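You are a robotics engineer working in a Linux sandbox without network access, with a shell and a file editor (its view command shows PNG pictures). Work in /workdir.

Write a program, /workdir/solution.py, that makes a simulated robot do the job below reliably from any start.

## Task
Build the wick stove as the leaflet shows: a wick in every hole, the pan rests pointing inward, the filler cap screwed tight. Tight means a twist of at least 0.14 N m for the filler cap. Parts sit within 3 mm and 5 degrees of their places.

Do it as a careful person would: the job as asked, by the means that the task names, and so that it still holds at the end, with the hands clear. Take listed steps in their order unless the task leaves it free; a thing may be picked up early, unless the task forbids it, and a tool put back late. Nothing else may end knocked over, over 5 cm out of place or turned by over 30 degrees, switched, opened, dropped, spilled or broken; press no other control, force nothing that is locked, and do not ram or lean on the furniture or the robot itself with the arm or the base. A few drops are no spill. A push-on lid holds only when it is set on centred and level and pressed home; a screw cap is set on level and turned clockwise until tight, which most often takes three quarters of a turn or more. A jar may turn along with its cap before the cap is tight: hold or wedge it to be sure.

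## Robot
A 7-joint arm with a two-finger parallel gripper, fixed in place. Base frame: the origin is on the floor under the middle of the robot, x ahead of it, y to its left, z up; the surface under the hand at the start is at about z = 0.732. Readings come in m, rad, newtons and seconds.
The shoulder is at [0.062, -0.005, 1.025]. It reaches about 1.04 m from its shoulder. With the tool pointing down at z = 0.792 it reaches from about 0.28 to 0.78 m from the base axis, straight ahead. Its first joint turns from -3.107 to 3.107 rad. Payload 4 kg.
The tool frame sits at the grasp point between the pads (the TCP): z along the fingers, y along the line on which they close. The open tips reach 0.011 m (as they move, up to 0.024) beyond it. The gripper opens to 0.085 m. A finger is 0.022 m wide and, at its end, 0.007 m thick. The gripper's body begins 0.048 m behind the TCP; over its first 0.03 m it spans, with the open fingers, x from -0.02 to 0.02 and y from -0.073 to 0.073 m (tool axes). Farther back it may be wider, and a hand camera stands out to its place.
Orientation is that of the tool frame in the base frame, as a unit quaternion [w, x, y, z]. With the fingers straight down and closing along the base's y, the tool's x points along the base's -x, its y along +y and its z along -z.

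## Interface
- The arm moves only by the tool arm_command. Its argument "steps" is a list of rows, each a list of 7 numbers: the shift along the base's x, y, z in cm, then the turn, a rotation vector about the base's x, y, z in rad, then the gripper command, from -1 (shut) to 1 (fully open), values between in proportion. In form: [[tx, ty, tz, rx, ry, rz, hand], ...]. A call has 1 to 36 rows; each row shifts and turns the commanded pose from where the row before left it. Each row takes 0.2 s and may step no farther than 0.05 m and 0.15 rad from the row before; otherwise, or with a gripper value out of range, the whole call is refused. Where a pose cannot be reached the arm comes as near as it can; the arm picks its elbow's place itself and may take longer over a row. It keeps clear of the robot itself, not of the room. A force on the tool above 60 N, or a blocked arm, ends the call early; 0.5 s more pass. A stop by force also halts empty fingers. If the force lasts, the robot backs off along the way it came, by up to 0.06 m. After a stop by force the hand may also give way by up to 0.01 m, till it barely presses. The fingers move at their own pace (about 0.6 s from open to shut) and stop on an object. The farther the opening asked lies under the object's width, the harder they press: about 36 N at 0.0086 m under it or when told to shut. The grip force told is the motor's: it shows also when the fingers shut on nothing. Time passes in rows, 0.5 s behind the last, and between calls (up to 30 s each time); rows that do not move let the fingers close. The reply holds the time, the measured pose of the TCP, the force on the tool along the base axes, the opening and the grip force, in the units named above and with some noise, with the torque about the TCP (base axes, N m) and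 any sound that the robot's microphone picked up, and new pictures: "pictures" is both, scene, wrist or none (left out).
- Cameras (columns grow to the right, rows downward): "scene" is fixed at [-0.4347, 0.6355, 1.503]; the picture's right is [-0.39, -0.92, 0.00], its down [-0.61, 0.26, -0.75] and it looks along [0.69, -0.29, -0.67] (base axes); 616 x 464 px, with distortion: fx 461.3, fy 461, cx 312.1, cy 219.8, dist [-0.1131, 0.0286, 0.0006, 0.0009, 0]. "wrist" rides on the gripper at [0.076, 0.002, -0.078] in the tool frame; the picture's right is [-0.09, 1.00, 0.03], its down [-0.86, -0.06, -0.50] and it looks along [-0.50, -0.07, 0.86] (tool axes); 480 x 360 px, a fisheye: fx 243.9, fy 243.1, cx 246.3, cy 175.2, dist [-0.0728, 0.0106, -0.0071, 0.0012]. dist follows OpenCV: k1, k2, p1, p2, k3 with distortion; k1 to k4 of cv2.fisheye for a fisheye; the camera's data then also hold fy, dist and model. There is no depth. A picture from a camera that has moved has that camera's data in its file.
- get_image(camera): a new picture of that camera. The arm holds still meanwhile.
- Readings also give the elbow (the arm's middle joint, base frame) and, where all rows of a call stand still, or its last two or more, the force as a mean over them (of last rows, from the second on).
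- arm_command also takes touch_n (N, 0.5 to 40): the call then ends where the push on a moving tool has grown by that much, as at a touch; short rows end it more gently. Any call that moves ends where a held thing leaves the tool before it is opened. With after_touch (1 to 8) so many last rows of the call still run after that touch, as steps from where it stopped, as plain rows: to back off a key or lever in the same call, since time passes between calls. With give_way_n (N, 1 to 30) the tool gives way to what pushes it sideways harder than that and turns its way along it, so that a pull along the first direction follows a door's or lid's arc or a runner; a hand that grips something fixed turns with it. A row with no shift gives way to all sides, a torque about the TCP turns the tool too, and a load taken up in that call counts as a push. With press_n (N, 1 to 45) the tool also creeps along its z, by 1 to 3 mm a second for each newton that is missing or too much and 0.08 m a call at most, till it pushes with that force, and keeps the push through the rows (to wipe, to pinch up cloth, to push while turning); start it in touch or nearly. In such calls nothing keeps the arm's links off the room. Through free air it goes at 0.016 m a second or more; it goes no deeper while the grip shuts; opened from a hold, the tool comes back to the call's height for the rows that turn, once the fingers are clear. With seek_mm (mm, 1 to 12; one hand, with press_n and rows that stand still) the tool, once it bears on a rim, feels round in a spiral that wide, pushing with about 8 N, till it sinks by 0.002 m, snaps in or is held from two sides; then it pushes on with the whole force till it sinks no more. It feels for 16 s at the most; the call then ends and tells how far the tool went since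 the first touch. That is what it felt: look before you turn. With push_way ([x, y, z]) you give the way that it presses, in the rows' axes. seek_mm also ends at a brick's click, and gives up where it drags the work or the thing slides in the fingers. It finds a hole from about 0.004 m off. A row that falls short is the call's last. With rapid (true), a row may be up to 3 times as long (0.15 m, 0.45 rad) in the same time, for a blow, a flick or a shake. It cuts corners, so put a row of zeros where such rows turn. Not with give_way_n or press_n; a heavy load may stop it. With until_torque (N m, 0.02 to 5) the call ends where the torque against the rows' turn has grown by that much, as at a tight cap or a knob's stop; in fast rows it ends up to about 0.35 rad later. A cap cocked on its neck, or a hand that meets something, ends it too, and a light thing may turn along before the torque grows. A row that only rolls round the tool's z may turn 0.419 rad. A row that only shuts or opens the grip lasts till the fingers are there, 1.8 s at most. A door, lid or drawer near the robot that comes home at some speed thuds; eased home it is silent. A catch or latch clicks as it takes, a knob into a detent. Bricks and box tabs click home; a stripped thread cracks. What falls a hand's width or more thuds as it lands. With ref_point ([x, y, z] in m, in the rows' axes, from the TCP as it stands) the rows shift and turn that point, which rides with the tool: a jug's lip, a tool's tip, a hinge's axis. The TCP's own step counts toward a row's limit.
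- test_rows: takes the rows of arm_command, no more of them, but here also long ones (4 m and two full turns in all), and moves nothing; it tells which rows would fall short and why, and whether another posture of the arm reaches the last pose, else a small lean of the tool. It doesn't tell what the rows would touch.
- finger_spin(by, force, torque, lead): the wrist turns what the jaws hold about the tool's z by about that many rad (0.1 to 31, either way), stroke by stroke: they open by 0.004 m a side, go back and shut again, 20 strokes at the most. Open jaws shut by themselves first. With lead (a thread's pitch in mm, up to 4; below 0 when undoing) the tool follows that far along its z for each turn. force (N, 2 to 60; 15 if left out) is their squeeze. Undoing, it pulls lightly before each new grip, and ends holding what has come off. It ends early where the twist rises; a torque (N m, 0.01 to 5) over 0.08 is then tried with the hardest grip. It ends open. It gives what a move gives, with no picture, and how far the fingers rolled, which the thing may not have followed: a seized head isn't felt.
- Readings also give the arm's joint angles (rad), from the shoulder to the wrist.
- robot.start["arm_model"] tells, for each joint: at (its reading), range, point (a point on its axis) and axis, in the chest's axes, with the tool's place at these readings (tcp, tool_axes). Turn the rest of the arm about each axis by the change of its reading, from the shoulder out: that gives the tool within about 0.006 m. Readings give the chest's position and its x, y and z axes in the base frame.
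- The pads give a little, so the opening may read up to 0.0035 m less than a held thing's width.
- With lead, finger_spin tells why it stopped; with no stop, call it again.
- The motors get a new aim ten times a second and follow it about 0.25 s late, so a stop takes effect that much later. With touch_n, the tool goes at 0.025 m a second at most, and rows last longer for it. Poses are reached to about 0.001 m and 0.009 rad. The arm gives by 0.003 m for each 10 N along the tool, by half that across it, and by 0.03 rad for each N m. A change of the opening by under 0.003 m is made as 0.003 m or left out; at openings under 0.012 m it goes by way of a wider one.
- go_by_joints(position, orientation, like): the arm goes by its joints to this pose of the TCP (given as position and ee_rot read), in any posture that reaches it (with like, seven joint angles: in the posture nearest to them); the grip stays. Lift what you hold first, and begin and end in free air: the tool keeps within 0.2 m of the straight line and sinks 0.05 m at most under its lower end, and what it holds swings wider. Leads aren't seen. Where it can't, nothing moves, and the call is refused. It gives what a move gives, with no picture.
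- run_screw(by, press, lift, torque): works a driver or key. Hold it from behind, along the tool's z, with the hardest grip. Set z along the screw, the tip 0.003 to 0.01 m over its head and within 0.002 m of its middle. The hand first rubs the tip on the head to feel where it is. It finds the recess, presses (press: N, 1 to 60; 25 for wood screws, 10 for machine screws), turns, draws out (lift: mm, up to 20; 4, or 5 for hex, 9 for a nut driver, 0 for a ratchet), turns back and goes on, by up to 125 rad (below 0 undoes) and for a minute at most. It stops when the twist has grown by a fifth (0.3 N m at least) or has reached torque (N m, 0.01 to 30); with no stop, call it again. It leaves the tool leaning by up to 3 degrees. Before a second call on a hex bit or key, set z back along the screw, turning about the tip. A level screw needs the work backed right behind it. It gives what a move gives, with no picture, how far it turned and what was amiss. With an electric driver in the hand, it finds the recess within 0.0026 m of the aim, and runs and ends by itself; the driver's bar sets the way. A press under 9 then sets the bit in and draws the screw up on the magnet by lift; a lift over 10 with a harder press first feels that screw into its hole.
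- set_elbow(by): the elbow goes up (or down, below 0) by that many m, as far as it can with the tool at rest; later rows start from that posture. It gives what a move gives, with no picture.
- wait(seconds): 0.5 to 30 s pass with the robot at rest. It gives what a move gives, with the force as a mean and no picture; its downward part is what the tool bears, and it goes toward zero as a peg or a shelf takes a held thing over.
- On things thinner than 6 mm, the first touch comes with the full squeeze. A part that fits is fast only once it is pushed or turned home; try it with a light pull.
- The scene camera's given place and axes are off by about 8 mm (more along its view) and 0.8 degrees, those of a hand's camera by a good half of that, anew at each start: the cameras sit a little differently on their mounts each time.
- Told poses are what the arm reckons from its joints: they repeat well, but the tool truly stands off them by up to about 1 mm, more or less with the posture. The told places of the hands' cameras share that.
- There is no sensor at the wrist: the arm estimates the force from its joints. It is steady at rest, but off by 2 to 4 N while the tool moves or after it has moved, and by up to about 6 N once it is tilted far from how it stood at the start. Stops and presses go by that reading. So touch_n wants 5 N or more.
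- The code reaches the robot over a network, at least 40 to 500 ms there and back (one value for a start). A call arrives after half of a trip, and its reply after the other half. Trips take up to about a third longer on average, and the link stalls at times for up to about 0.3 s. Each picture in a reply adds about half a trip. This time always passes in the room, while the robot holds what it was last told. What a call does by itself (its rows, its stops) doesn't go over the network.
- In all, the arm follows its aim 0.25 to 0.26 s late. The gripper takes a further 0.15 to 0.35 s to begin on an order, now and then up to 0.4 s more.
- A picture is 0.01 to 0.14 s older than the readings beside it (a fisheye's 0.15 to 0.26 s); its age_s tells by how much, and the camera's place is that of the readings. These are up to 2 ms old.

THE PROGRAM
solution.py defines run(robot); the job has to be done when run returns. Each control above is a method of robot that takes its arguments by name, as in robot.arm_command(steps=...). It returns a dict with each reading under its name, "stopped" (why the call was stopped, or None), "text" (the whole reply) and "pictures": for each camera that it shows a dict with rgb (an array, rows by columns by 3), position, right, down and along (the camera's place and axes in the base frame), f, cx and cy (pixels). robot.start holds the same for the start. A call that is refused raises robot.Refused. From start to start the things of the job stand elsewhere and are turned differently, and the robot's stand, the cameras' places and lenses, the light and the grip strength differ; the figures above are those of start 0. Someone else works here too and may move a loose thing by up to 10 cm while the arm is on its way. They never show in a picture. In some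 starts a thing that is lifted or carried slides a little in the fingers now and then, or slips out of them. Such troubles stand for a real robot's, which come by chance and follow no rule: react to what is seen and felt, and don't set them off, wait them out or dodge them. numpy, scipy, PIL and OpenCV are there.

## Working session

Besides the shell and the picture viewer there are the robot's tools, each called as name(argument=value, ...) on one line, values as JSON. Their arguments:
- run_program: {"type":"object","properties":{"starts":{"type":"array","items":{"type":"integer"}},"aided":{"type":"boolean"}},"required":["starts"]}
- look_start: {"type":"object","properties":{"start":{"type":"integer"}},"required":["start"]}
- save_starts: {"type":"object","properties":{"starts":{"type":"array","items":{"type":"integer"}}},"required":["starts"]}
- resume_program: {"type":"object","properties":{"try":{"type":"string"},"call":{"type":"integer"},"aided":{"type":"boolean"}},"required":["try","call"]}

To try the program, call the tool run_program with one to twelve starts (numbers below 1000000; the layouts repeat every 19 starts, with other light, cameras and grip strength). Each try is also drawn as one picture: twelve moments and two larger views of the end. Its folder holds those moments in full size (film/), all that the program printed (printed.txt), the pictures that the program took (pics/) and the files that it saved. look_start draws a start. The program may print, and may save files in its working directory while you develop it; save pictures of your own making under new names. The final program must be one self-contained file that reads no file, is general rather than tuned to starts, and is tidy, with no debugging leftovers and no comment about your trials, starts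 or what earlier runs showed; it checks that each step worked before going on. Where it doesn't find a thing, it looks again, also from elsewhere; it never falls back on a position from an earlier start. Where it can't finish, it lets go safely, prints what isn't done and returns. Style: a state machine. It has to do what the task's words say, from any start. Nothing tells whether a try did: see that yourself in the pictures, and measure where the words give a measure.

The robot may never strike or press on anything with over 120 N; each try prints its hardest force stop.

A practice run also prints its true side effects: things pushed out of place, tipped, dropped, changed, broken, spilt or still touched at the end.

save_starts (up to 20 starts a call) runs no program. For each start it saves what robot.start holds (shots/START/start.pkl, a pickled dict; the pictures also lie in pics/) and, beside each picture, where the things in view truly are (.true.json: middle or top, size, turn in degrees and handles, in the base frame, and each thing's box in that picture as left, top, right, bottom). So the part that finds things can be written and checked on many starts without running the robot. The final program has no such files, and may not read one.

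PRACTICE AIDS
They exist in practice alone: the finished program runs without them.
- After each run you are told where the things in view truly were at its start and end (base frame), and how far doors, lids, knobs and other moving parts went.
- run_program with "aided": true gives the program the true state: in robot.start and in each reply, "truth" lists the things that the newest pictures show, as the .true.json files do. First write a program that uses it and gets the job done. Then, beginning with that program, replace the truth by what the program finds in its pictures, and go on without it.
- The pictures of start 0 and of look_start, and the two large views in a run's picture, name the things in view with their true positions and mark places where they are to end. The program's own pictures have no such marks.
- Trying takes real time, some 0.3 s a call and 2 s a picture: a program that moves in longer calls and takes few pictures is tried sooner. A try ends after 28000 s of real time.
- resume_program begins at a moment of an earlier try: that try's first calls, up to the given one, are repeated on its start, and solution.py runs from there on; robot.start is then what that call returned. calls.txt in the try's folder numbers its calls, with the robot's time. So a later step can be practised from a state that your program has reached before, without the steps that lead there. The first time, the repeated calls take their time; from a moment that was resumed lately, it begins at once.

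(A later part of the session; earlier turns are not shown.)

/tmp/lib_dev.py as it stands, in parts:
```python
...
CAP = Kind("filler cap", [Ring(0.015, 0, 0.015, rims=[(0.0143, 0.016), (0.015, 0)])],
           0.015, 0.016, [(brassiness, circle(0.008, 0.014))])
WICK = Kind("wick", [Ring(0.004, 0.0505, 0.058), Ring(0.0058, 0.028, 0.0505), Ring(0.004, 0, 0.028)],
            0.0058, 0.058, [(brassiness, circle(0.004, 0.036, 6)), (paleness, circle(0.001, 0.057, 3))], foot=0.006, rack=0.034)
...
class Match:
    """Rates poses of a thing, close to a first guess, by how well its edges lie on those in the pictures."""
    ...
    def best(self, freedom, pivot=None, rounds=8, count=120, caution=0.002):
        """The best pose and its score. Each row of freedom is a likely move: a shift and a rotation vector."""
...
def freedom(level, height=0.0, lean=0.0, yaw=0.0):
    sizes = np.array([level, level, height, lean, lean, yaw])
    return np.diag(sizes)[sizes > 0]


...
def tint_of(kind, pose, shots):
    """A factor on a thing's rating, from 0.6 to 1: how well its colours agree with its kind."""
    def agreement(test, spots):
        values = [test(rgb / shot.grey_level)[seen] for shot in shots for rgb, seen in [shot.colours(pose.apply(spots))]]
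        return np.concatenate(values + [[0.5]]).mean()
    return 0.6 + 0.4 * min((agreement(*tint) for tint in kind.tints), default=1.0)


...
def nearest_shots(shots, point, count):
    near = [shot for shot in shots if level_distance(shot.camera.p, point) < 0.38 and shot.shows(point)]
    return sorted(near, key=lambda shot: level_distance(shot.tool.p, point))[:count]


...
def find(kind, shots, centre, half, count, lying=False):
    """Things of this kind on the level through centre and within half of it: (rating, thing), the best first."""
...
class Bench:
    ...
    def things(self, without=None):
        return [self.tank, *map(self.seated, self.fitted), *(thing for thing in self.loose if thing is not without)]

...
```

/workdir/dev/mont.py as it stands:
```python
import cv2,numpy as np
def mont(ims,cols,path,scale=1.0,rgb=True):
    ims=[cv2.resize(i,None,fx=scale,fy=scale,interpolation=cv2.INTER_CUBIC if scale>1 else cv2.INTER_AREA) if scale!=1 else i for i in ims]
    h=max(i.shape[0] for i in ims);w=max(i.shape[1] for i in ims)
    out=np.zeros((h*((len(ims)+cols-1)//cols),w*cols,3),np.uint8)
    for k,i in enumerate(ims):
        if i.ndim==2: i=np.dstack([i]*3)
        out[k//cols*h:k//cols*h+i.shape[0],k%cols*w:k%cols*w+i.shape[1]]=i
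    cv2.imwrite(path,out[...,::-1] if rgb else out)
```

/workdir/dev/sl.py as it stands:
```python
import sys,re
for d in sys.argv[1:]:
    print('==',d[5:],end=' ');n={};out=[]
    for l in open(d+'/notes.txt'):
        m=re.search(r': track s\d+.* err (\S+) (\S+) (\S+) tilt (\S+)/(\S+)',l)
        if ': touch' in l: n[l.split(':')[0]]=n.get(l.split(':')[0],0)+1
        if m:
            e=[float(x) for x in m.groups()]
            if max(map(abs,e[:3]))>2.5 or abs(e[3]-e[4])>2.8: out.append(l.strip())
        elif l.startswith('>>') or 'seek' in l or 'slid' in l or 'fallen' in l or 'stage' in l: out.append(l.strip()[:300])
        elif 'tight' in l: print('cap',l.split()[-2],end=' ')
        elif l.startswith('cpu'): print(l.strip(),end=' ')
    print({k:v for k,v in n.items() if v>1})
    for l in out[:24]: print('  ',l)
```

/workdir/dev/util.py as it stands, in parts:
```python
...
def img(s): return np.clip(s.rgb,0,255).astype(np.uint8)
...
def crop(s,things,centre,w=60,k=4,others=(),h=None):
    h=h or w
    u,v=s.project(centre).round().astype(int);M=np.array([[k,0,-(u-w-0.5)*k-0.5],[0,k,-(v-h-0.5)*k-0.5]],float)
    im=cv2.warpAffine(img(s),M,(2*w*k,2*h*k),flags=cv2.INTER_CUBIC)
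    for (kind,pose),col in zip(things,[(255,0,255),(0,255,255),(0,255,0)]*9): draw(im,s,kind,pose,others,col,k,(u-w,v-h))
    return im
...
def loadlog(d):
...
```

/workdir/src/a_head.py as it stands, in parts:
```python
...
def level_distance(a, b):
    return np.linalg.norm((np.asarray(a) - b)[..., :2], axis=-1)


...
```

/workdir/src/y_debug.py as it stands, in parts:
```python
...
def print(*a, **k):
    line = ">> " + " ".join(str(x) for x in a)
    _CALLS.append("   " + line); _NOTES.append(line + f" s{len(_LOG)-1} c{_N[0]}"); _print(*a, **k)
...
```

run_program(starts=[44,22,31,34,42,40], aided=true)

```text
start 44: the program ran to its end; ended at 1215 s after 627 calls; force stops 0; side effects: none; picture: runs/013_start44/film.png
truly, at the start (base frame, m): stove tank middle [0.376, 0.546, 0.77], turned -42.0 degrees; stove wick middle [0.003, 0.621, 0.765], turned 112.0 degrees; stove wick middle [0.029, 0.591, 0.765], turned 105.0 degrees; stove wick middle [0.054, 0.56, 0.765], turned 75.0 degrees; stove wick middle [0.08, 0.529, 0.765], turned -35.0 degrees; stove wick middle [0.037, 0.649, 0.765], turned 62.0 degrees; stove wick middle [0.063, 0.619, 0.765], turned -55.0 degrees; stove wick middle [0.088, 0.588, 0.765], turned -57.0 degrees; stove wick middle [0.114, 0.557, 0.765], turned -38.0 degrees; wide flame sleeve middle [0.291, 0.777, 0.773], turned 17.0 degrees; narrow flame sleeve middle [0.056, 0.775, 0.775], turned 27.0 degrees; wind shield middle [0.483, 0.238, 0.778], turned -174.0 degrees; flame spreader middle [0.212, 0.62, 0.743], turned 26.0 degrees; pan rest middle [0.642, 0.416, 0.807], turned -180.0 degrees; pan rest middle [0.642, 0.361, 0.807], turned -180.0 degrees; pan rest middle [0.642, 0.306, 0.807], turned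 -180.0 degrees
truly, at the end (base frame, m): stove tank middle [0.375, 0.547, 0.77], turned -45.0 degrees; stove wick middle [0.402, 0.572, 0.801], turned 120.0 degrees; stove wick middle [0.35, 0.521, 0.801], turned -81.0 degrees; stove wick middle [0.34, 0.547, 0.801], turned 46.0 degrees; wide flame sleeve middle [0.376, 0.546, 0.833], turned 5.0 degrees; narrow flame sleeve middle [0.375, 0.547, 0.845], turned -3.0 degrees; wind shield middle [0.376, 0.547, 0.83], turned -160.0 degrees; flame spreader middle [0.376, 0.547, 0.895], turned -35.0 degrees; pan rest middle [0.427, 0.597, 0.853], turned 45.0 degrees; pan rest middle [0.393, 0.477, 0.853], turned -75.0 degrees; pan rest middle [0.305, 0.566, 0.854], turned 165.0 degrees; filler cap middle [0.308, 0.48, 0.792], turned 101.0 degrees; wick block middle [0.059, 0.589, 0.747], turned -51.0 degrees
filler cap, choose: no such part is to be seen
filler cap, choose: no such part is to be seen
filler cap, choose: no such part is to be seen
filler cap, choose: no such part is to be seen
The stove is built.

start 22: the program ran to its end; ended at 1010 s after 485 calls; force stops 0; side effects: none; picture: runs/013_start22/film.png
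truly, at the start (base frame, m): stove tank middle [0.421, 0.529, 0.773], turned -62.0 degrees; stove wick middle [0.109, 0.576, 0.768], turned 78.0 degrees; stove wick middle [0.135, 0.546, 0.768], turned -3.0 degrees; stove wick middle [0.162, 0.516, 0.768], turned -109.0 degrees; stove wick middle [0.188, 0.486, 0.768], turned 76.0 degrees; stove wick middle [0.142, 0.605, 0.768], turned 118.0 degrees; stove wick middle [0.168, 0.575, 0.768], turned -88.0 degrees; stove wick middle [0.195, 0.545, 0.768], turned -51.0 degrees; stove wick middle [0.221, 0.515, 0.768], turned -149.0 degrees; wide flame sleeve middle [0.607, 0.388, 0.776], turned -89.0 degrees; narrow flame sleeve middle [0.344, 0.759, 0.778], turned -13.0 degrees; wind shield middle [0.109, 0.731, 0.781], turned -34.0 degrees; flame spreader middle [0.274, 0.668, 0.746], turned -167.0 degrees; pan rest middle [0.518, 0.298, 0.81], turned -148.0 degrees; pan rest middle [0.548, 0.251, 0.81], turned -148.0 degrees; pan rest middle [0.577, 0.204, 0.81], turned -148.0 degrees
truly, at the end (base frame, m): stove tank middle [0.422, 0.527, 0.773], turned -64.0 degrees; stove wick middle [0.457, 0.515, 0.804], turned -37.0 degrees; stove wick middle [0.388, 0.539, 0.804], turned 98.0 degrees; stove wick middle [0.438, 0.495, 0.804], turned 117.0 degrees; wide flame sleeve middle [0.423, 0.527, 0.836], turned -78.0 degrees; narrow flame sleeve middle [0.423, 0.527, 0.848], turned -32.0 degrees; wind shield middle [0.422, 0.528, 0.833], turned -126.0 degrees; flame spreader middle [0.423, 0.528, 0.898], turned 174.0 degrees; pan rest middle [0.417, 0.453, 0.857], turned -94.0 degrees; pan rest middle [0.362, 0.567, 0.856], turned 146.0 degrees; pan rest middle [0.487, 0.559, 0.856], turned 26.0 degrees;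 filler cap middle [0.337, 0.485, 0.795], turned -106.0 degrees; slotted block middle [0.528, 0.239, 0.749], turned -58.0 degrees; wick block middle [0.165, 0.545, 0.75], turned -49.0 degrees; small palm oil bottle middle [0.674, 0.2, 0.791], turned -50.0 degrees; leaflet middle [0.594, 0.758, 0.866], turned -47.0 degrees
The stove is built.

start 31: the program ran to its end; ended at 1238 s after 524 calls; force stops 0; side effects: none; picture: runs/013_start31/film.png
truly, at the start (base frame, m): stove tank middle [0.446, 0.323, 0.766], turned -46.0 degrees; stove wick middle [0.211, 0.512, 0.761], turned 152.0 degrees; stove wick middle [0.235, 0.48, 0.761], turned 169.0 degrees; stove wick middle [0.259, 0.448, 0.761], turned -146.0 degrees; stove wick middle [0.283, 0.416, 0.761], turned 25.0 degrees; stove wick middle [0.246, 0.538, 0.761], turned -131.0 degrees; stove wick middle [0.27, 0.507, 0.761], turned 59.0 degrees; stove wick middle [0.294, 0.475, 0.761], turned 160.0 degrees; stove wick middle [0.318, 0.443, 0.761], turned -139.0 degrees; wide flame sleeve middle [0.359, 0.571, 0.769], turned -64.0 degrees; narrow flame sleeve middle [0.13, 0.436, 0.771], turned -172.0 degrees; wind shield middle [0.638, 0.123, 0.774], turned -1.0 degrees; flame spreader middle [0.265, 0.317, 0.739], turned 140.0 degrees; pan rest middle [0.523, 0.015, 0.803], turned -124.0 degrees; pan rest middle [0.569, -0.016, 0.803], turned -124.0 degrees; pan rest middle [0.614, -0.046, 0.803], turned -124.0 degrees
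truly, at the end (base frame, m): stove tank middle [0.449, 0.321, 0.766], turned -47.0 degrees; stove wick middle [0.413, 0.323, 0.797], turned -133.0 degrees; stove wick middle [0.424, 0.348, 0.797], turned -2.0 degrees; stove wick middle [0.485, 0.32, 0.797], turned 174.0 degrees; wide flame sleeve middle [0.449, 0.321, 0.829], turned -97.0 degrees; narrow flame sleeve middle [0.449, 0.321, 0.841], turned 156.0 degrees; wind shield middle [0.449, 0.322, 0.826], turned 26.0 degrees; flame spreader middle [0.449, 0.321, 0.891], turned 139.0 degrees; pan rest middle [0.465, 0.251, 0.849], turned -77.0 degrees; pan rest middle [0.38, 0.342, 0.849], turned 163.0 degrees; pan rest middle [0.501, 0.371, 0.849], turned 43.0 degrees; filler cap middle [0.38, 0.256, 0.789], turned 52.0 degrees; leaflet middle [0.7, 0.513, 0.859], turned -52.0 degrees; wick block middle [0.264, 0.477, 0.743], turned -53.0 degrees
narrow sleeve, locate: the part is not where it was
The stove is built.

start 34: the program ran to its end; ended at 1064 s after 598 calls; force stops 0; side effects: cs palm0 tipped; cs palm0 was pushed out of place; picture: runs/013_start34/film.png
truly, at the start (base frame, m): stove tank middle [0.363, 0.471, 0.776], turned -48.0 degrees; stove wick middle [0.018, 0.504, 0.771], turned 111.0 degrees; stove wick middle [0.05, 0.479, 0.771], turned 169.0 degrees; stove wick middle [0.082, 0.455, 0.771], turned 62.0 degrees; stove wick middle [0.113, 0.431, 0.771], turned -57.0 degrees; stove wick middle [0.045, 0.539, 0.771], turned -115.0 degrees; stove wick middle [0.077, 0.514, 0.771], turned 75.0 degrees; stove wick middle [0.108, 0.49, 0.771], turned -4.0 degrees; stove wick middle [0.14, 0.466, 0.771], turned 100.0 degrees; wide flame sleeve middle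 [0.643, 0.332, 0.779], turned -69.0 degrees; narrow flame sleeve middle [0.041, 0.73, 0.781], turned -81.0 degrees; wind shield middle [0.491, 0.181, 0.784], turned 125.0 degrees; flame spreader middle [-0.01, 0.633, 0.749], turned 13.0 degrees; pan rest middle [0.332, 0.745, 0.813], turned 175.0 degrees; pan rest middle [0.327, 0.69, 0.813], turned 175.0 degrees; pan rest middle [0.322, 0.635, 0.813], turned 175.0 degrees
truly, at the end (base frame, m): stove tank middle [0.363, 0.47, 0.776], turned -50.0 degrees; stove wick middle [0.399, 0.467, 0.807], turned 119.0 degrees; stove wick middle [0.327, 0.473, 0.807], turned -120.0 degrees; wide flame sleeve middle [0.363, 0.47, 0.839], turned -43.0 degrees; narrow flame sleeve middle [0.363, 0.47, 0.851], turned -116.0 degrees; wind shield middle [0.363, 0.47, 0.836], turned -178.0 degrees; flame spreader middle [0.362, 0.47, 0.901], turned -22.0 degrees; pan rest middle [0.293, 0.495, 0.86], turned 160.0 degrees; pan rest middle [0.419, 0.517, 0.86], turned 40.0 degrees; pan rest middle [0.373, 0.398, 0.859], turned -80.0 degrees; filler cap middle [0.29, 0.409, 0.798], turned -55.0 degrees; leaflet middle [0.623, 0.613, 0.869], turned -33.0 degrees; small palm oil bottle middle [0.622, 0.147, 0.794], turned -69.0 degrees; slotted block middle [0.304, 0.692, 0.752], turned -95.0 degrees
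wind shield, carry: the arm was stopped: stopped in row 7: the held thing left the tool; the commanded pose is now the measured one
wind shield, inspect: the part is not to be seen in its place
wind shield, inspect: the part is not to be seen in its place
The stove is built.

start 42: the program ran to its end; ended at 1383 s after 629 calls; force stops 0; side effects: none; picture: runs/013_start42/film.png
truly, at the start (base frame, m): stove tank middle [0.477, 0.569, 0.768], turned -52.0 degrees; stove wick middle [0.144, 0.647, 0.763], turned -127.0 degrees; stove wick middle [0.16, 0.61, 0.763], turned 118.0 degrees; stove wick middle [0.176, 0.573, 0.763], turned -134.0 degrees; stove wick middle [0.192, 0.537, 0.763], turned -63.0 degrees; stove wick middle [0.185, 0.664, 0.763], turned 163.0 degrees; stove wick middle [0.201, 0.627, 0.763], turned -154.0 degrees; stove wick middle [0.217, 0.591, 0.763], turned 86.0 degrees; stove wick middle [0.233, 0.554, 0.763], turned 147.0 degrees; wide flame sleeve middle [0.087, 0.743, 0.77], turned 175.0 degrees; narrow flame sleeve middle [0.257, 0.782, 0.773], turned 171.0 degrees; wind shield middle [0.614, 0.399, 0.775], turned -66.0 degrees; flame spreader middle [0.299, 0.379, 0.74], turned 52.0 degrees; pan rest middle [0.512, 0.317, 0.805], turned -118.0 degrees; pan rest middle [0.561, 0.292, 0.805], turned -118.0 degrees; pan rest middle [0.61, 0.266, 0.805], turned -118.0 degrees
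truly, at the end (base frame, m): stove tank middle [0.477, 0.569, 0.768], turned -52.0 degrees; stove wick middle [0.454, 0.598, 0.799], turned 171.0 degrees; stove wick middle [0.506, 0.591, 0.799], turned 96.0 degrees; stove wick middle [0.499, 0.54, 0.799], turned -157.0 degrees; stove wick middle [0.447, 0.546, 0.799], turned -100.0 degrees; stove wick middle [0.481, 0.605, 0.799], turned 155.0 degrees; stove wick middle [0.357, 0.642, 0.734], turned 94.0 degrees; stove wick middle [0.513, 0.564, 0.799], turned 48.0 degrees; stove wick middle [0.473, 0.533, 0.799], turned 169.0 degrees; wide flame sleeve middle [0.087, 0.743, 0.77], turned 175.0 degrees; narrow flame sleeve middle [0.257, 0.782, 0.773], turned 171.0 degrees; wind shield middle [0.614, 0.399, 0.775], turned -66.0 degrees; flame spreader middle [0.299, 0.379, 0.74], turned 52.0 degrees; pan rest middle [0.512, 0.317, 0.805], turned -118.0 degrees; pan rest middle [0.561, 0.292, 0.805], turned -118.0 degrees; pan rest middle [0.61, 0.266, 0.805], turned -118.0 degrees
wick 6, carry: the arm was stopped: stopped in row 7: the held thing left the tool; the commanded pose is now the measured one
wick 6, inspect: the part is not to be seen in its place
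wick 6, inspect: the part is not to be seen in its place
wick 8, choose: no such part is to be seen
wick 8, choose: no such part is to be seen
wick 8, choose: no such part is to be seen
wick 8, choose: no such part is to be seen
wick 8, choose: no such part is to be seen
wick 8, choose: no such part is to be seen
wick 8, choose: no such part is to be seen
wick 8, choose: no such part is to be seen
wick 8, choose: no such part is to be seen
wick 8, choose: no such part is to be seen
wick 8, choose: no such part is to be seen
wick 8, choose: no such part is to be seen
Not done: wick 8, wide sleeve, narrow sleeve, flame spreader, wind shield, pan rest 1, pan rest 2, pan rest 3

start 40: the program ran to its end; ended at 1240 s after 570 calls; force stops 0; side effects: none; picture: runs/013_start40/film.png
truly, at the start (base frame, m): stove tank middle [0.507, 0.511, 0.77], turned -42.0 degrees; stove wick middle [0.135, 0.649, 0.765], turned -63.0 degrees; stove wick middle [0.165, 0.622, 0.765], turned -33.0 degrees; stove wick middle [0.194, 0.595, 0.765], turned -74.0 degrees; stove wick middle [0.224, 0.568, 0.765], turned 57.0 degrees; stove wick middle [0.165, 0.681, 0.765], turned -89.0 degrees; stove wick middle [0.194, 0.655, 0.765], turned -113.0 degrees; stove wick middle [0.224, 0.628, 0.765], turned -104.0 degrees; stove wick middle [0.254, 0.601, 0.765], turned 133.0 degrees; wide flame sleeve middle [0.313, 0.695, 0.773], turned 153.0 degrees; narrow flame sleeve middle [0.425, 0.725, 0.775], turned 64.0 degrees; wind shield middle [0.708, 0.373, 0.778], turned 34.0 degrees; flame spreader middle [0.373, 0.344, 0.743], turned 54.0 degrees; pan rest middle [0.553, 0.26, 0.807], turned -129.0 degrees; pan rest middle [0.596, 0.225, 0.807], turned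 -129.0 degrees; pan rest middle [0.639, 0.19, 0.807], turned -129.0 degrees
truly, at the end (base frame, m): stove tank middle [0.507, 0.511, 0.77], turned -43.0 degrees; stove wick middle [0.533, 0.487, 0.801], turned -90.0 degrees; stove wick middle [0.471, 0.511, 0.801], turned -117.0 degrees; stove wick middle [0.481, 0.537, 0.801], turned 156.0 degrees; wide flame sleeve middle [0.508, 0.511, 0.833], turned 116.0 degrees; narrow flame sleeve middle [0.507, 0.512, 0.845], turned 50.0 degrees; wind shield middle [0.507, 0.512, 0.83], turned 9.0 degrees; flame spreader middle [0.508, 0.511, 0.895], turned 56.0 degrees; pan rest middle [0.556, 0.564, 0.853], turned 47.0 degrees; pan rest middle [0.526, 0.442, 0.853], turned -73.0 degrees; pan rest middle [0.436, 0.528, 0.853], turned 167.0 degrees; filler cap middle [0.442, 0.442, 0.792], turned -176.0 degrees; slotted block middle [0.582, 0.206, 0.746], turned -39.0 degrees; leaflet middle [0.742, 0.688, 0.863], turned -45.0 degrees; small palm oil bottle middle [0.79, 0.203, 0.788], turned -10.0 degrees; small palm oil bottle middle [0.848, 0.266, 0.788], turned 25.0 degrees
wide sleeve, carry: the arm was stopped: stopped in row 4: the held thing left the tool; the commanded pose is now the measured one
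wide sleeve, inspect: the part is not to be seen in its place
wide sleeve, inspect: the part is not to be seen in its place
flame spreader, carry: the arm was stopped: stopped in row 7: the held thing left the tool; the commanded pose is now the measured one
flame spreader, inspect: the part is not to be seen in its place
flame spreader, inspect: the part is not to be seen in its place
The stove is built.
```

```bash
cd /workdir; ls runs | tail -7; python3 dev/sl.py runs/013_* | cut -c1-200; for n in 34 42 40; do grep -B6 -A3 "left the tool; the commanded pose is now the measured one$" runs/013_start$n/trace.txt | grep -v ">>" | cut -c1-230 | head -24; done
```

```text
012_start44
013_start22
013_start31
013_start34
013_start40
013_start42
013_start44
== 013_start22 cap 18.27 cpu 88 {'pan rest 2': 2, 'pan rest 3': 2, 'pan rest 1': 2}
   pan rest 2: seek s92 c419 -0.18
   pan rest 3: seek s98 c447 0.13
   pan rest 1: seek s104 c476 -0.67
   >> The stove is built. s106 c485
== 013_start31 cap 18.27 cpu 116 {'pan rest 3': 2, 'pan rest 1': 2, 'pan rest 2': 2}
   >> narrow sleeve, locate: the part is not where it was s72 c334
   pan rest 3: seek s103 c451 0.17
   pan rest 1: seek s109 c483 -0.74
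   pan rest 2: seek s115 c515 -0.23
   >> The stove is built. s117 c524
== 013_start34 cap 18.27 cpu 113 {'pan rest 3': 4, 'pan rest 2': 14, 'pan rest 1': 2}
   wide sleeve: track s69 c314 0.56 0.57 3.96 3.10 err -0.5 -0.4 3.8 tilt 0.1/0
   >> wind shield, carry: the arm was stopped: stopped in row 7: the held thing left the tool; the commanded pose is now the measured one s83 c381
   >> wind shield, inspect: the part is not to be seen in its place s85 c388
   >> wind shield, inspect: the part is not to be seen in its place s87 c394
   pan rest 1: seek s120 c589 -0.64
   >> The stove is built. s122 c598
== 013_start40 cap 18.27 cpu 127 {'pan rest 1': 2}
   >> wide sleeve, carry: the arm was stopped: stopped in row 4: the held thing left the tool; the commanded pose is now the measured one s68 c302
   >> wide sleeve, inspect: the part is not to be seen in its place s70 c309
   >> wide sleeve, inspect: the part is not to be seen in its place s72 c315
   >> flame spreader, carry: the arm was stopped: stopped in row 7: the held thing left the tool; the commanded pose is now the measured one s96 c397
   >> flame spreader, inspect: the part is not to be seen in its place s98 c404
   >> flame spreader, inspect: the part is not to be seen in its place s100 c410
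   pan rest 3: track s132 c527  err -0.1 0.5 10.1 tilt 0.4/1 yaw -0.4
   pan rest 1: seek s138 c561 -1.30
   >> The stove is built. s140 c570
== 013_start42 cap 18.88 cpu 411 {}
   >> wick 6, carry: the arm was stopped: stopped in row 7: the held thing left the tool; the commanded pose is now the measured one s53 c239
   >> wick 6, inspect: the part is not to be seen in its place s55 c246
   >> wick 6, inspect: the part is not to be seen in its place s57 c252
   >> wick 8, choose: no such part is to be seen s79 c329
   >> wick 8, choose: no such part is to be seen s91 c356
   >> wick 8, choose: no such part is to be seen s103 c383
   >> wick 8, choose: no such part is to be seen s115 c410
   >> wick 8, choose: no such part is to be seen s127 c437
   >> wick 8, choose: no such part is to be seen s139 c464
   >> wick 8, choose: no such part is to be seen s151 c491
   >> wick 8, choose: no such part is to be seen s163 c518
   >> wick 8, choose: no such part is to be seen s175 c545
   >> wick 8, choose: no such part is to be seen s187 c572
   >> wick 8, choose: no such part is to be seen s199 c599
   >> wick 8, choose: no such part is to be seen s211 c626
   >> Not done: wick 8, wide sleeve, narrow sleeve, flame spreader, wind shield, pan rest 1, pan rest 2, pan rest 3 s211 c629
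== 013_start44 cap 18.27 cpu 225 {'pan rest 2': 3, 'pan rest 1': 2}
   >> filler cap, choose: no such part is to be seen s19 c42
   >> filler cap, choose: no such part is to be seen s31 c70
   >> filler cap, choose: no such part is to be seen s43 c97
   >> filler cap, choose: no such part is to be seen s55 c124
   pan rest 2: stage s134 c510 0.05 0.08 0.05
   pan rest 2: seek s144 c561 -0.14
   pan rest 1: seek s150 c593 -0.18
   >> The stove is built. s158 c627
376 t717.4 send/line/pick [0.507, 0.118, 0.836] F[-1.2, 0.9, -0.3] T[-0.19, -0.13, 0.18] gap 0.0177 j7 0.281 
377 t719.2 send/rest/grip/pick [0.5069, 0.1179, 0.836] F[-1.03, 0.86, -0.23] T[-0.15, -0.11, 0.09] gap 0.0027 j7 0.279 
378 t720.8 send/line/pick [0.5073, 0.1186, 0.8742] F[0.6, 1.0, -2.6] T[-0.17, 0.15, 0.09] gap 0.0027 j7 0.248 
379 t721.6 send/rest/shoot/_shoot2/pick [0.5072, 0.1186, 0.8738] F[0.56, 1.04, -2.68] T[-0.17, 0.14, 0.09] gap 0.0027 j7 0.25 
   shot 83 pick
   # wind shield: track s83 c380 0.63 0.63 0.27 2.70 err 0.1 0.0 0.1 tilt 0.3/1
380 t723.8 send/follow/go/approach/carry [0.5054, 0.2121, 1.0345] F[0.9, 1.0, -1.4] T[-0.08, 0.09, 0.15] gap 0.0 j7 0.173 heard: thud stopped in row 7: the held thing left the tool; the commanded pose is now the measured one
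381 t724.8 send/rest/recover [0.5053, 0.2124, 1.0343] F[0.34, 0.75, -1.51] T[-0.14, 0.06, 0.16] gap 0.0 j7 0.169 
382 t726.5 send/rest/grip/recover [0.5053, 0.2123, 1.0343] F[0.3, 0.77, -1.61] T[-0.15, 0.07, 0.15] gap 0.0119 j7 0.169 
383 t728.3 send/line/recover [0.5052, 0.2118, 1.075] F[0.3, 0.1, -2.4] T[-0.05, 0.2, 0.03] gap 0.0119 j7 0.161 
234 t487.2 send/line/pick [0.2006, 0.6225, 0.8004] F[-0.1, 0.4, 1.7] T[-0.13, 0.15, 0.21] gap 0.0285 j7 0.52 
235 t489.1 send/rest/grip/pick [0.2003, 0.6227, 0.8008] F[0.43, 0.53, 1.39] T[-0.13, 0.23, 0.15] gap 0.0121 j7 0.513 
236 t490.7 send/line/pick [0.2001, 0.6237, 0.8357] F[1.5, 0.5, -1.0] T[0.01, 0.43, 0.01] gap 0.0121 j7 0.489 
237 t491.6 send/rest/shoot/_shoot2/pick [0.2, 0.6236, 0.8356] F[1.42, 0.46, -1.02] T[0.04, 0.42, 0.0] gap 0.0121 j7 0.489 
   shot 53 pick
   # wick 6: track s53 c238 0.49 0.49 0.45 12.10 err 0.2 -0.4 0.1 tilt 0.2/0
238 t493.7 send/follow/go/approach/carry [0.3549, 0.6256, 0.916] F[0.8, 1.7, 0.0] T[-0.18, 0.14, 0.03] gap 0.0 j7 0.283 heard: thud stopped in row 7: the held thing left the tool; the commanded pose is now the measured one
239 t494.8 send/rest/recover [0.3549, 0.6251, 0.9163] F[1.06, 1.28, 0.31] T[-0.13, 0.27, 0.03] gap 0.0 j7 0.283 
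240 t496.6 send/rest/grip/recover [0.3548, 0.6251, 0.9163] F[1.08, 1.25, 0.24] T[-0.12, 0.27, 0.02] gap 0.0179 j7 0.283 
241 t499.2 send/line/recover [0.3549, 0.6255, 0.9554] F[-0.1, 0.2, -2.2] T[0.06, 0.11, -0.06] gap 0.0179 j7 0.258 
297 t670.0 send/line/pick [0.3444, 0.6606, 0.8179] F[-0.7, -0.3, 2.1] T[0.01, -0.04, 0.05] gap 0.0181 j7 -0.211 
298 t672.1 send/rest/grip/pick [0.3448, 0.6605, 0.8184] F[-0.46, -0.34, 2.27] T[-0.09, -0.08, 0.05] gap 0.0036 j7 -0.213 
299 t674.0 send/line/pick [0.3455, 0.661, 0.854] F[-0.8, 1.1, -1.1] T[-0.09, -0.07, -0.09] gap 0.0036 j7 -0.227 
300 t675.0 send/rest/shoot/_shoot2/pick [0.3452, 0.6609, 0.8535] F[-1.06, 0.71, -1.3] T[-0.02, -0.11, -0.07] gap 0.0036 j7 -0.227 
   shot 68 pick
   # wide sleeve: track s68 c301 0.62 0.62 -0.76 3.60 err -0.7 0.2 -0.5 tilt 0.1/1
301 t677.4 send/follow/go/approach/carry [0.3689, 0.6437, 0.9511] F[-0.2, -0.2, -0.9] T[0.02, -0.02, -0.17] gap 0.0 j7 -0.225 stopped in row 4: the held thing left the tool; the commanded pose is now the measured one
302 t678.6 send/rest/recover [0.3687, 0.6439, 0.9512] F[-0.39, 0.18, -0.68] T[-0.01, -0.02, -0.18] gap 0.0 j7 -0.222 
303 t680.7 send/rest/grip/recover [0.3687, 0.6439, 0.9511] F[-0.36, 0.21, -0.67] T[0.0, 0.0, -0.17] gap 0.0141 j7 -0.222 
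304 t682.8 send/line/recover [0.3686, 0.6438, 0.9922] F[-1.1, -1.4, 0.5] T[0.18, -0.06, 0.01] gap 0.0141 j7 -0.222 
--
392 t872.8 send/line/settle/pick [0.3712, 0.342, 0.768] F[-0.6, 0.7, -0.2] T[-0.07, -0.03, -0.06] gap 0.0319 j7 -0.044 
393 t874.9 send/rest/grip/pick [0.3711, 0.342, 0.7679] F[-0.48, 0.69, -0.07] T[-0.07, 0.01, -0.05] gap 0.0137 j7 -0.044 
394 t876.7 send/line/pick [0.3713, 0.3436, 0.8041] F[0.8, 1.0, -1.7] T[-0.12, 0.3, -0.15] gap 0.0137 j7 -0.049 
395 t877.8 send/rest/shoot/_shoot2/pick [0.3711, 0.3431, 0.8035] F[0.9, 0.89, -1.59] T[-0.1, 0.31, -0.13] gap 0.0137 j7 -0.049 
   shot 96 pick
   # flame spreader: track s96 c396 0.70 0.70 0.15 13.70 err 0.0 0.9 -0.0 tilt 0.3/1
396 t880.2 send/follow/go/approach/carry [0.4388, 0.4262, 0.9422] F[0.3, -1.4, 1.2] T[0.32, 0.09, 0.06] gap 0.0 j7 -0.019 heard: thud stopped in row 7: the held thing left the tool; the commanded pose is now the measured one
397 t881.4 send/rest/recover [0.4391, 0.4264, 0.9423] F[-0.52, -1.14, 1.43] T[0.26, 0.02, 0.02] gap 0.0 j7 -0.019 
398 t883.5 send/rest/grip/recover [0.4391, 0.4264, 0.9424] F[-0.49, -1.18, 1.46] T[0.25, 0.01, 0.02] gap 0.026 j7 -0.019 
399 t885.5 send/line/recover [0.4391, 0.4261, 0.9825] F[-0.5, -0.5, -1.7] T[0.13, 0.06, -0.15] gap 0.026 j7 -0.021 
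```

View /workdir/runs/013_start34/film.png

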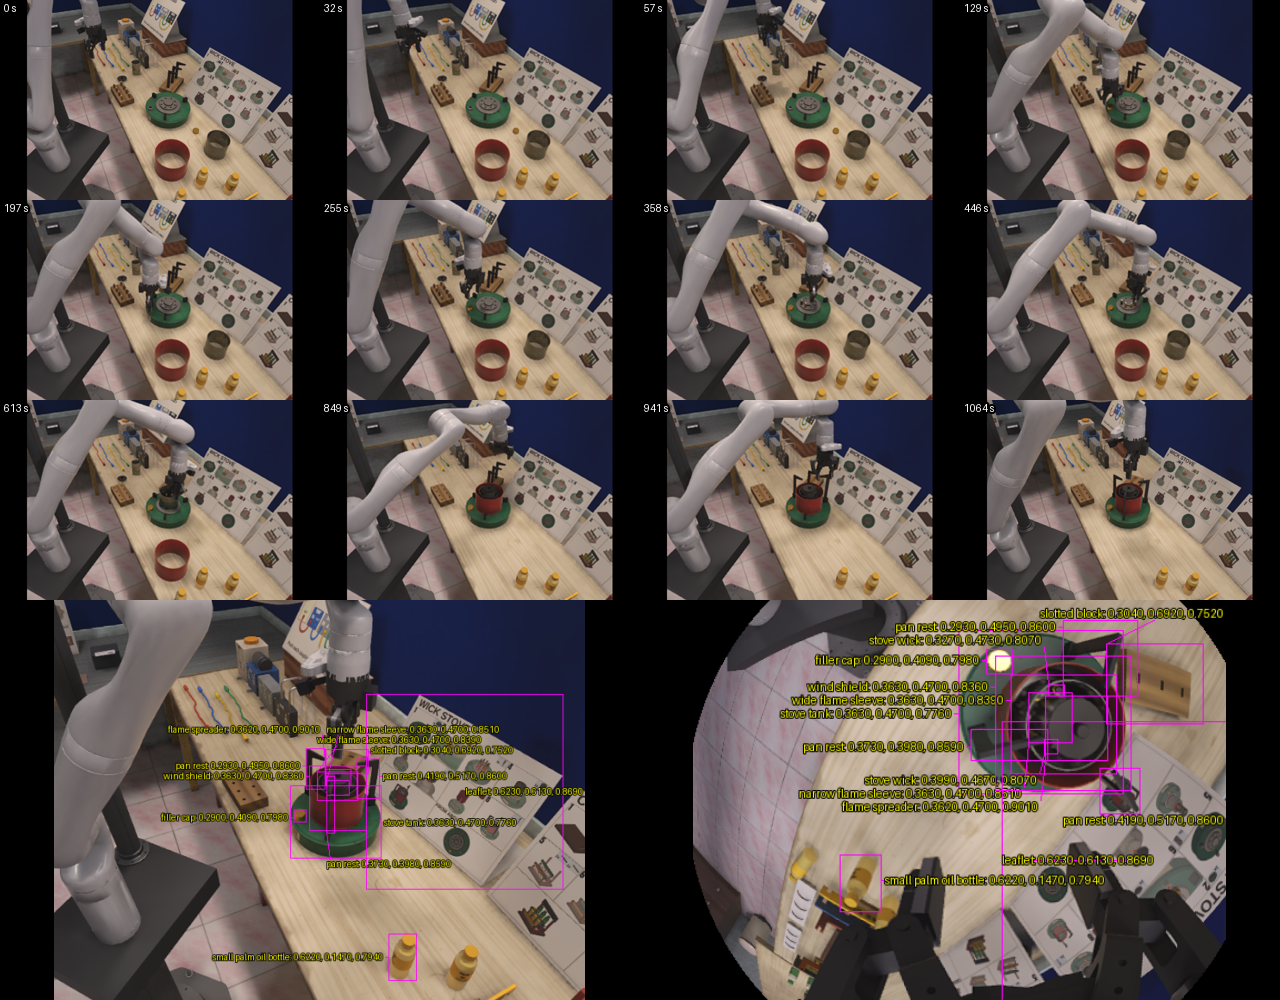

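```bash
cd /workdir; grep -n "survey bottle\|wind shield" runs/013_start34/notes.txt | cut -c1-150; python3 - <<'E'
import sys;sys.path.insert(0,'dev')
from util import *
L=loadlog('runs/013_start34')
last=None
for i,s in enumerate(L):
    if 78<=i<=106:
        print(i,s.r['time_s'],s.tag[:14],s.tool.p.round(3),[(t['name'][:5],t['centre'],t['tilt']) for t in s.r['truth'] if 'bottle' in t['name'] or 'shield' in t['name']])
mont([img(L[i]) for i in (82,83,91,92,93,100,101,102)],4,'/tmp/m.png')
E
```

```text
2:filler cap: survey wind shield s19 c43 0.59 err -0.5 0.4 -0.3 tilt 0.0/0
9:filler cap: survey bottle s19 c43 0.43
10:filler cap: survey bottle s19 c43 0.43
11:filler cap: survey bottle s19 c43 0.40
132:wind shield: plan s81 c373 2.14 0.00 0.00
133:wind shield: locate s82 c375 0.64 84.50 0.89 err -0.7 0.5 -0.3 tilt 0.0/0
134:wind shield: track s83 c380 0.63 0.63 0.27 2.70 err 0.1 0.0 0.1 tilt 0.3/1
135:>> wind shield, carry: the arm was stopped: stopped in row 7: the held thing left the tool; the commanded pose is now the measured one s83 c381
136:wind shield: tank s85 c388 0.60 251.51 err -1.0 0.1 0.2 tilt 0.0/0 yaw 0.3
137:wind shield: inspect s85 c388 0.16 0.61 -1.99 -3.04 0.79 0.51 err -153.0 371.1 52.5 tilt 0.5/0
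138:>> wind shield, inspect: the part is not to be seen in its place s85 c388
139:wind shield: tank s87 c394 0.62 257.64 err -0.5 0.3 0.2 tilt 0.0/0 yaw 0.3
140:wind shield: inspect s87 c394 0.11 0.61 -0.96 -0.15 -0.01 0.39 err -151.5 374.2 51.6 tilt 0.4/0
141:>> wind shield, inspect: the part is not to be seen in its place s87 c394
142:wind shield: survey wind shield s99 c421 0.57 err -0.3 0.4 -0.3 tilt 0.0/0
143:wind shield: survey pan rest s99 c421 0.64 err -0.0 -0.1 -0.3 tilt 1.6/2 yaw 0.8
144:wind shield: survey pan rest s99 c421 0.59 err 0.2 0.7 -0.2 tilt 1.5/2 yaw -0.3
145:wind shield: survey pan rest s99 c421 0.59 err -0.3 0.1 -0.3 tilt 1.6/2 yaw 0.3
146:wind shield: survey bottle s99 c421 0.43
147:wind shield: survey bottle s99 c421 0.38
148:wind shield: plan s99 c421 2.15 0.00 0.00
149:wind shield: locate s100 c423 0.62 86.18 0.91 err -0.7 -0.0 -0.3 tilt 0.0/0
150:wind shield: track s101 c428 0.63 0.63 0.50 2.40 err 0.9 -0.3 0.4 tilt 0.3/0
151:wind shield: track s102 c431 0.64 0.64 1.85 2.40 err -0.2 0.1 0.2 tilt 0.4/1
152:wind shield: tank s102 c431 0.49 103.61 err 0.0 0.2 0.2 tilt 0.0/0 yaw 0.4
153:wind shield: touch s102 c437 0.66
154:wind shield: press s102 c438 0.50
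155:wind shield: tank s104 c445 0.56 233.11 err -0.1 0.8 0.2 tilt 0.0/0 yaw 0.4
156:wind shield: inspect s104 c445 0.66 0.72 0.67 -0.36 -0.19 0.73 err -0.4 0.5 -0.5 tilt 0.7/0
78 682.4 pick [-0.01   0.634  0.809] [('wind ', [0.491, 0.181, 0.784], 0)]
79 688.8 carry [0.364 0.472 0.946] [('wind ', [0.491, 0.181, 0.784], 0)]
80 701.2 look/inspect [0.356 0.459 1.013] [('wind ', [0.491, 0.181, 0.784], 0)]
81 705.1 look/inspect [0.375 0.462 1.013] [('wind ', [0.491, 0.181, 0.784], 0)]
82 714.7 locate [0.508 0.118 0.892] [('wind ', [0.491, 0.181, 0.784], 0)]
83 721.6 pick [0.507 0.119 0.874] [('wind ', [0.49, 0.182, 0.821], 1)]
84 733.0 look/inspect [0.351 0.466 0.983] [('wind ', [0.515, 0.098, 0.784], 0)]
85 736.9 look/inspect [0.37  0.458 0.983] [('wind ', [0.515, 0.098, 0.784], 0)]
86 741.4 look/inspect [0.368 0.457 0.983] [('wind ', [0.515, 0.098, 0.784], 0)]
87 745.2 look/inspect [0.379 0.474 0.982] [('wind ', [0.515, 0.098, 0.784], 0)]
88 757.9 overlook/surve [0.012 0.397 1.036] [('wind ', [0.515, 0.098, 0.784], 0)]
89 760.1 overlook/surve [0.151 0.391 1.036] [('wind ', [0.515, 0.098, 0.784], 0)]
90 762.3 overlook/surve [0.279 0.338 1.037] [('wind ', [0.515, 0.098, 0.784], 0)]
91 764.6 overlook/surve [0.382 0.245 1.036] [('wind ', [0.515, 0.098, 0.784], 0)]
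92 766.9 overlook/surve [0.447 0.122 1.036] [('wind ', [0.515, 0.098, 0.784], 0)]
93 769.6 overlook/surve [0.651 0.132 1.036] [('wind ', [0.515, 0.098, 0.784], 0)]
94 771.8 overlook/surve [0.596 0.279 1.036] [('wind ', [0.515, 0.098, 0.784], 0)]
95 775.5 overlook/surve [0.508 0.407 1.036] [('wind ', [0.515, 0.098, 0.784], 0)]
96 777.8 overlook/surve [0.386 0.507 1.037] [('wind ', [0.515, 0.098, 0.784], 0)]
97 780.0 overlook/surve [0.244 0.573 1.036] [('wind ', [0.515, 0.098, 0.784], 0)]
98 782.3 overlook/surve [0.09  0.6   1.036] [('wind ', [0.515, 0.098, 0.784], 0)]
99 784.5 overlook/surve [-0.066  0.585  1.036] [('wind ', [0.515, 0.098, 0.784], 0)]
100 805.9 locate [0.514 0.033 0.893] [('wind ', [0.515, 0.098, 0.784], 0)]
101 812.9 pick [0.515 0.033 0.874] [('wind ', [0.514, 0.099, 0.82], 0)]
102 820.0 carry [0.419 0.435 0.964] [('wind ', [0.365, 0.472, 0.91], 1)]
103 837.7 look/inspect [0.357 0.46  0.982] [('wind ', [0.365, 0.472, 0.836], 0)]
104 841.6 look/inspect [0.375 0.461 0.984] [('wind ', [0.365, 0.472, 0.836], 0)]
105 846.3 look/locate [0.323 0.704 0.966] [('wind ', [0.365, 0.472, 0.836], 0)]
106 849.5 locate [0.334 0.742 0.936] [('wind ', [0.365, 0.472, 0.836], 0)]
```

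View /tmp/m.png

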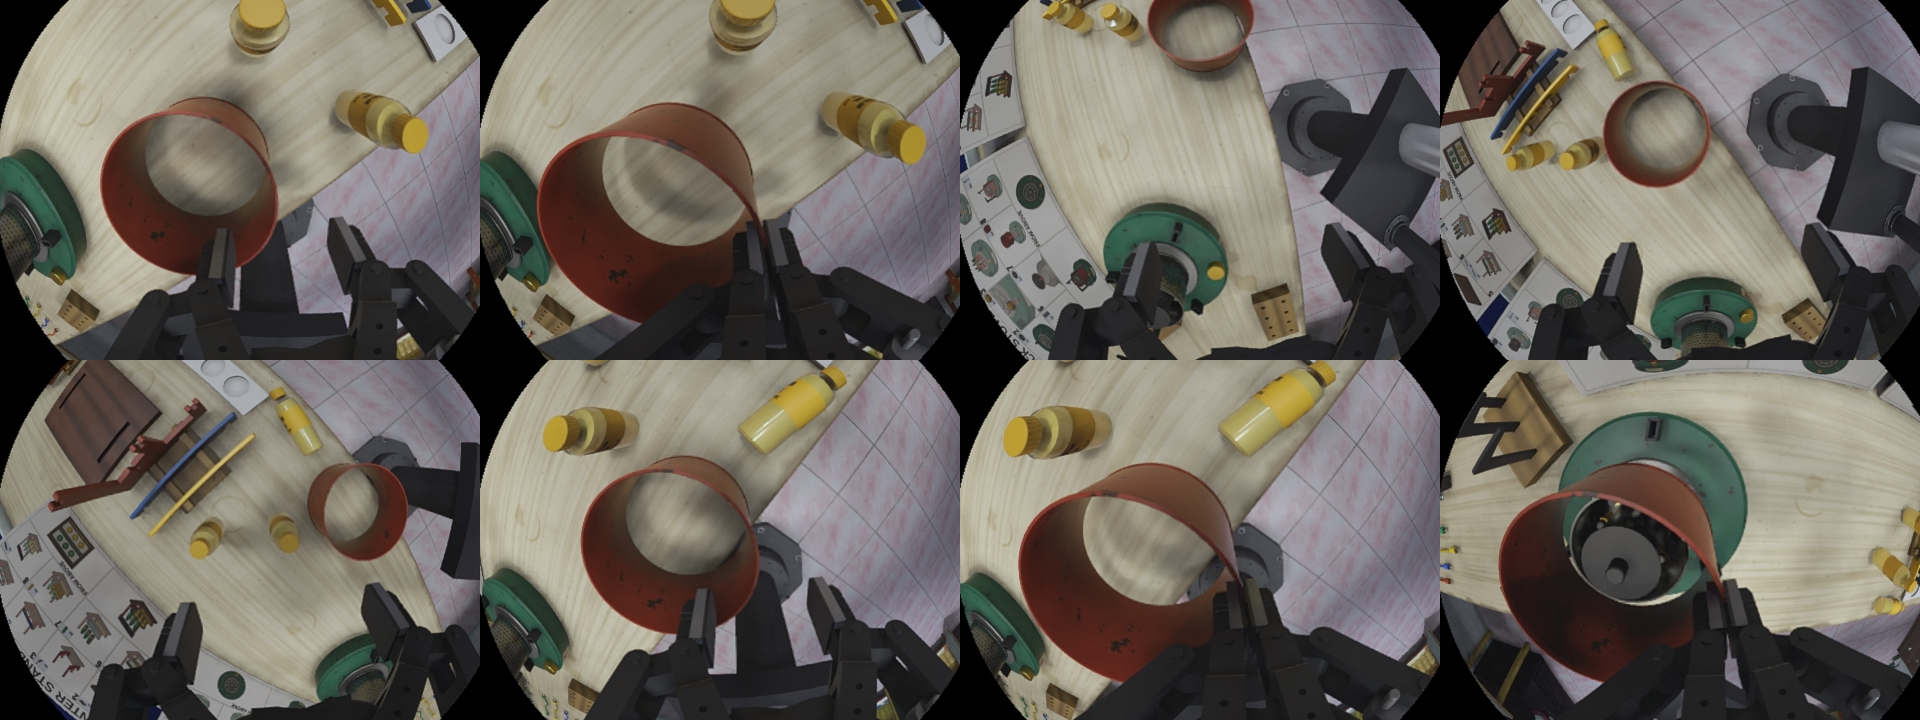

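```bash
cd /workdir; grep "filler cap" runs/013_start44/notes.txt | grep "survey filler\|locate"; grep -h "survey filler" runs/01[23]_*/notes.txt | awk '{printf "%s ", $8}'; python3 - <<'E'
import sys;sys.path.insert(0,'dev')
from util import *
L=loadlog('runs/013_start44')
i=[i for i,s in enumerate(L) if s.tag.startswith('locate')][0]
cap=[t for t in L[i].things if t.kind is CAP][0];tank=L[i].things[0].pose
print(cap.pose.p,tank.p)
for a in (8,20):
  sh=L[a:a+12]
  F=find(CAP,sh,tank.p,0.6,4);print([(round(r,2),round(level_distance(t.pose.p,cap.pose.p),3)) for r,t in F[:4]])
  n=nearest_shots(sh,cap.middle,5);m=Match(CAP,cap.pose,n);print(m.best(freedom(0.0015))[1],m.trust,tint_of(CAP,cap.pose,n))
mont([crop(s,[(CAP,cap.pose)],cap.middle,w=40,k=3) for s in nearest_shots(L[8:20],cap.middle,5)],5,'/tmp/m.png')
E
```

```text
filler cap: survey filler cap s67 c152 0.35
filler cap: locate s68 c154 0.65 28.79 0.98
0.52 0.57 0.47 0.60 0.53 0.47 0.54 0.55 0.49 0.63 0.38 0.46 0.55 0.52 0.58 0.57 0.35 [0.3713 0.2521 0.7303] [0.3757 0.5455 0.7303]
[(0.34, 0.001), (0.27, 0.395), (0.26, 0.302), (0.26, 0.229)]
0.4732890537827201 0.9259259259259258 0.7756666456780783
[(0.35, 0.0), (0.28, 0.396), (0.26, 0.299), (0.25, 0.23)]
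0.49758274381071377 0.9259259259259258 0.7567080707084841
```

View /tmp/m.png

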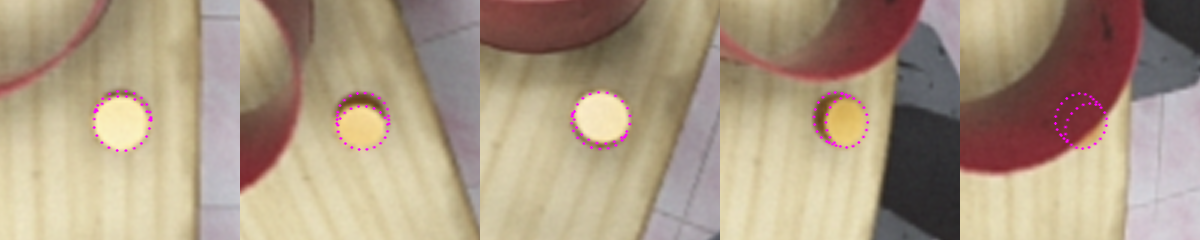

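```bash
cd /workdir; python3 - <<'E'
import sys;sys.path.insert(0,'dev')
from util import *
L=loadlog('runs/013_start42');seen={}
for s in L:
    for t in s.r['truth']: seen.setdefault(t['name'],t)
for t in seen.values(): print(t)
t=[t for t in L[70].r['truth'] if t['tilt']>20];print(t)
c=np.array(t[0]['centre'])
sh=L[58:70];print([s.tag[:10] for s in sh])
t0=time.time();F=find(WICK,sh,L[60].things[0].pose.p,0.45,1,True);print([(round(r,2),round(np.linalg.norm(x.middle-c)*1000,1)) for r,x in F[:6]],time.time()-t0)
mont([crop(s,[(WICK,F[0][1].pose)] if i==0 else [],c,w=50,k=3) for i,s in enumerate(nearest_shots(sh,c,5))],5,'/tmp/m.png')
E
```

```text
{'name': 'stove tank', 'centre': [0.477, 0.569, 0.768], 'size': [0.228, 0.228, 0.08], 'yaw': -52.0, 'tilt': 0, 'foot_top_z': [0.728, 0.808]}
{'name': 'stove wick', 'centre': [0.144, 0.647, 0.763], 'size': [0.012, 0.012, 0.058], 'yaw': -127.0, 'tilt': 0, 'foot_top_z': [0.734, 0.792]}
{'name': 'wide flame sleeve', 'centre': [0.087, 0.743, 0.77], 'size': [0.097, 0.097, 0.085], 'yaw': 175.0, 'tilt': 0, 'foot_top_z': [0.728, 0.813]}
{'name': 'narrow flame sleeve', 'centre': [0.257, 0.782, 0.773], 'size': [0.056, 0.056, 0.09], 'yaw': 171.0, 'tilt': 0, 'foot_top_z': [0.728, 0.818]}
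{'name': 'wind shield', 'centre': [0.614, 0.399, 0.775], 'size': [0.135, 0.135, 0.095], 'yaw': -66.0, 'tilt': 0, 'foot_top_z': [0.728, 0.823]}
{'name': 'flame spreader', 'centre': [0.299, 0.379, 0.74], 'size': [0.06, 0.06, 0.025], 'yaw': 52.0, 'tilt': 0, 'foot_top_z': [0.728, 0.753]}
{'name': 'pan rest', 'centre': [0.512, 0.317, 0.805], 'size': [0.058, 0.005, 0.143], 'yaw': -118.0, 'tilt': 2, 'foot_top_z': [0.732, 0.877]}
[{'name': 'stove wick', 'centre': [0.357, 0.642, 0.734], 'size': [0.012, 0.012, 0.058], 'yaw': 94.0, 'tilt': 90, 'foot_top_z': [0.728, 0.74]}]
['overlook/s', 'overlook/s', 'overlook/s', 'overlook/s', 'overlook/s', 'overlook/s', 'overlook/s', 'overlook/s', 'overlook/s', 'overlook/s', 'overlook/s', 'overlook/s']
[(0.23, 664.2), (0.22, 470.1), (0.21, 391.1), (0.21, 816.7), (0.21, 448.1), (0.2, 814.9)] 34.208014488220215
```

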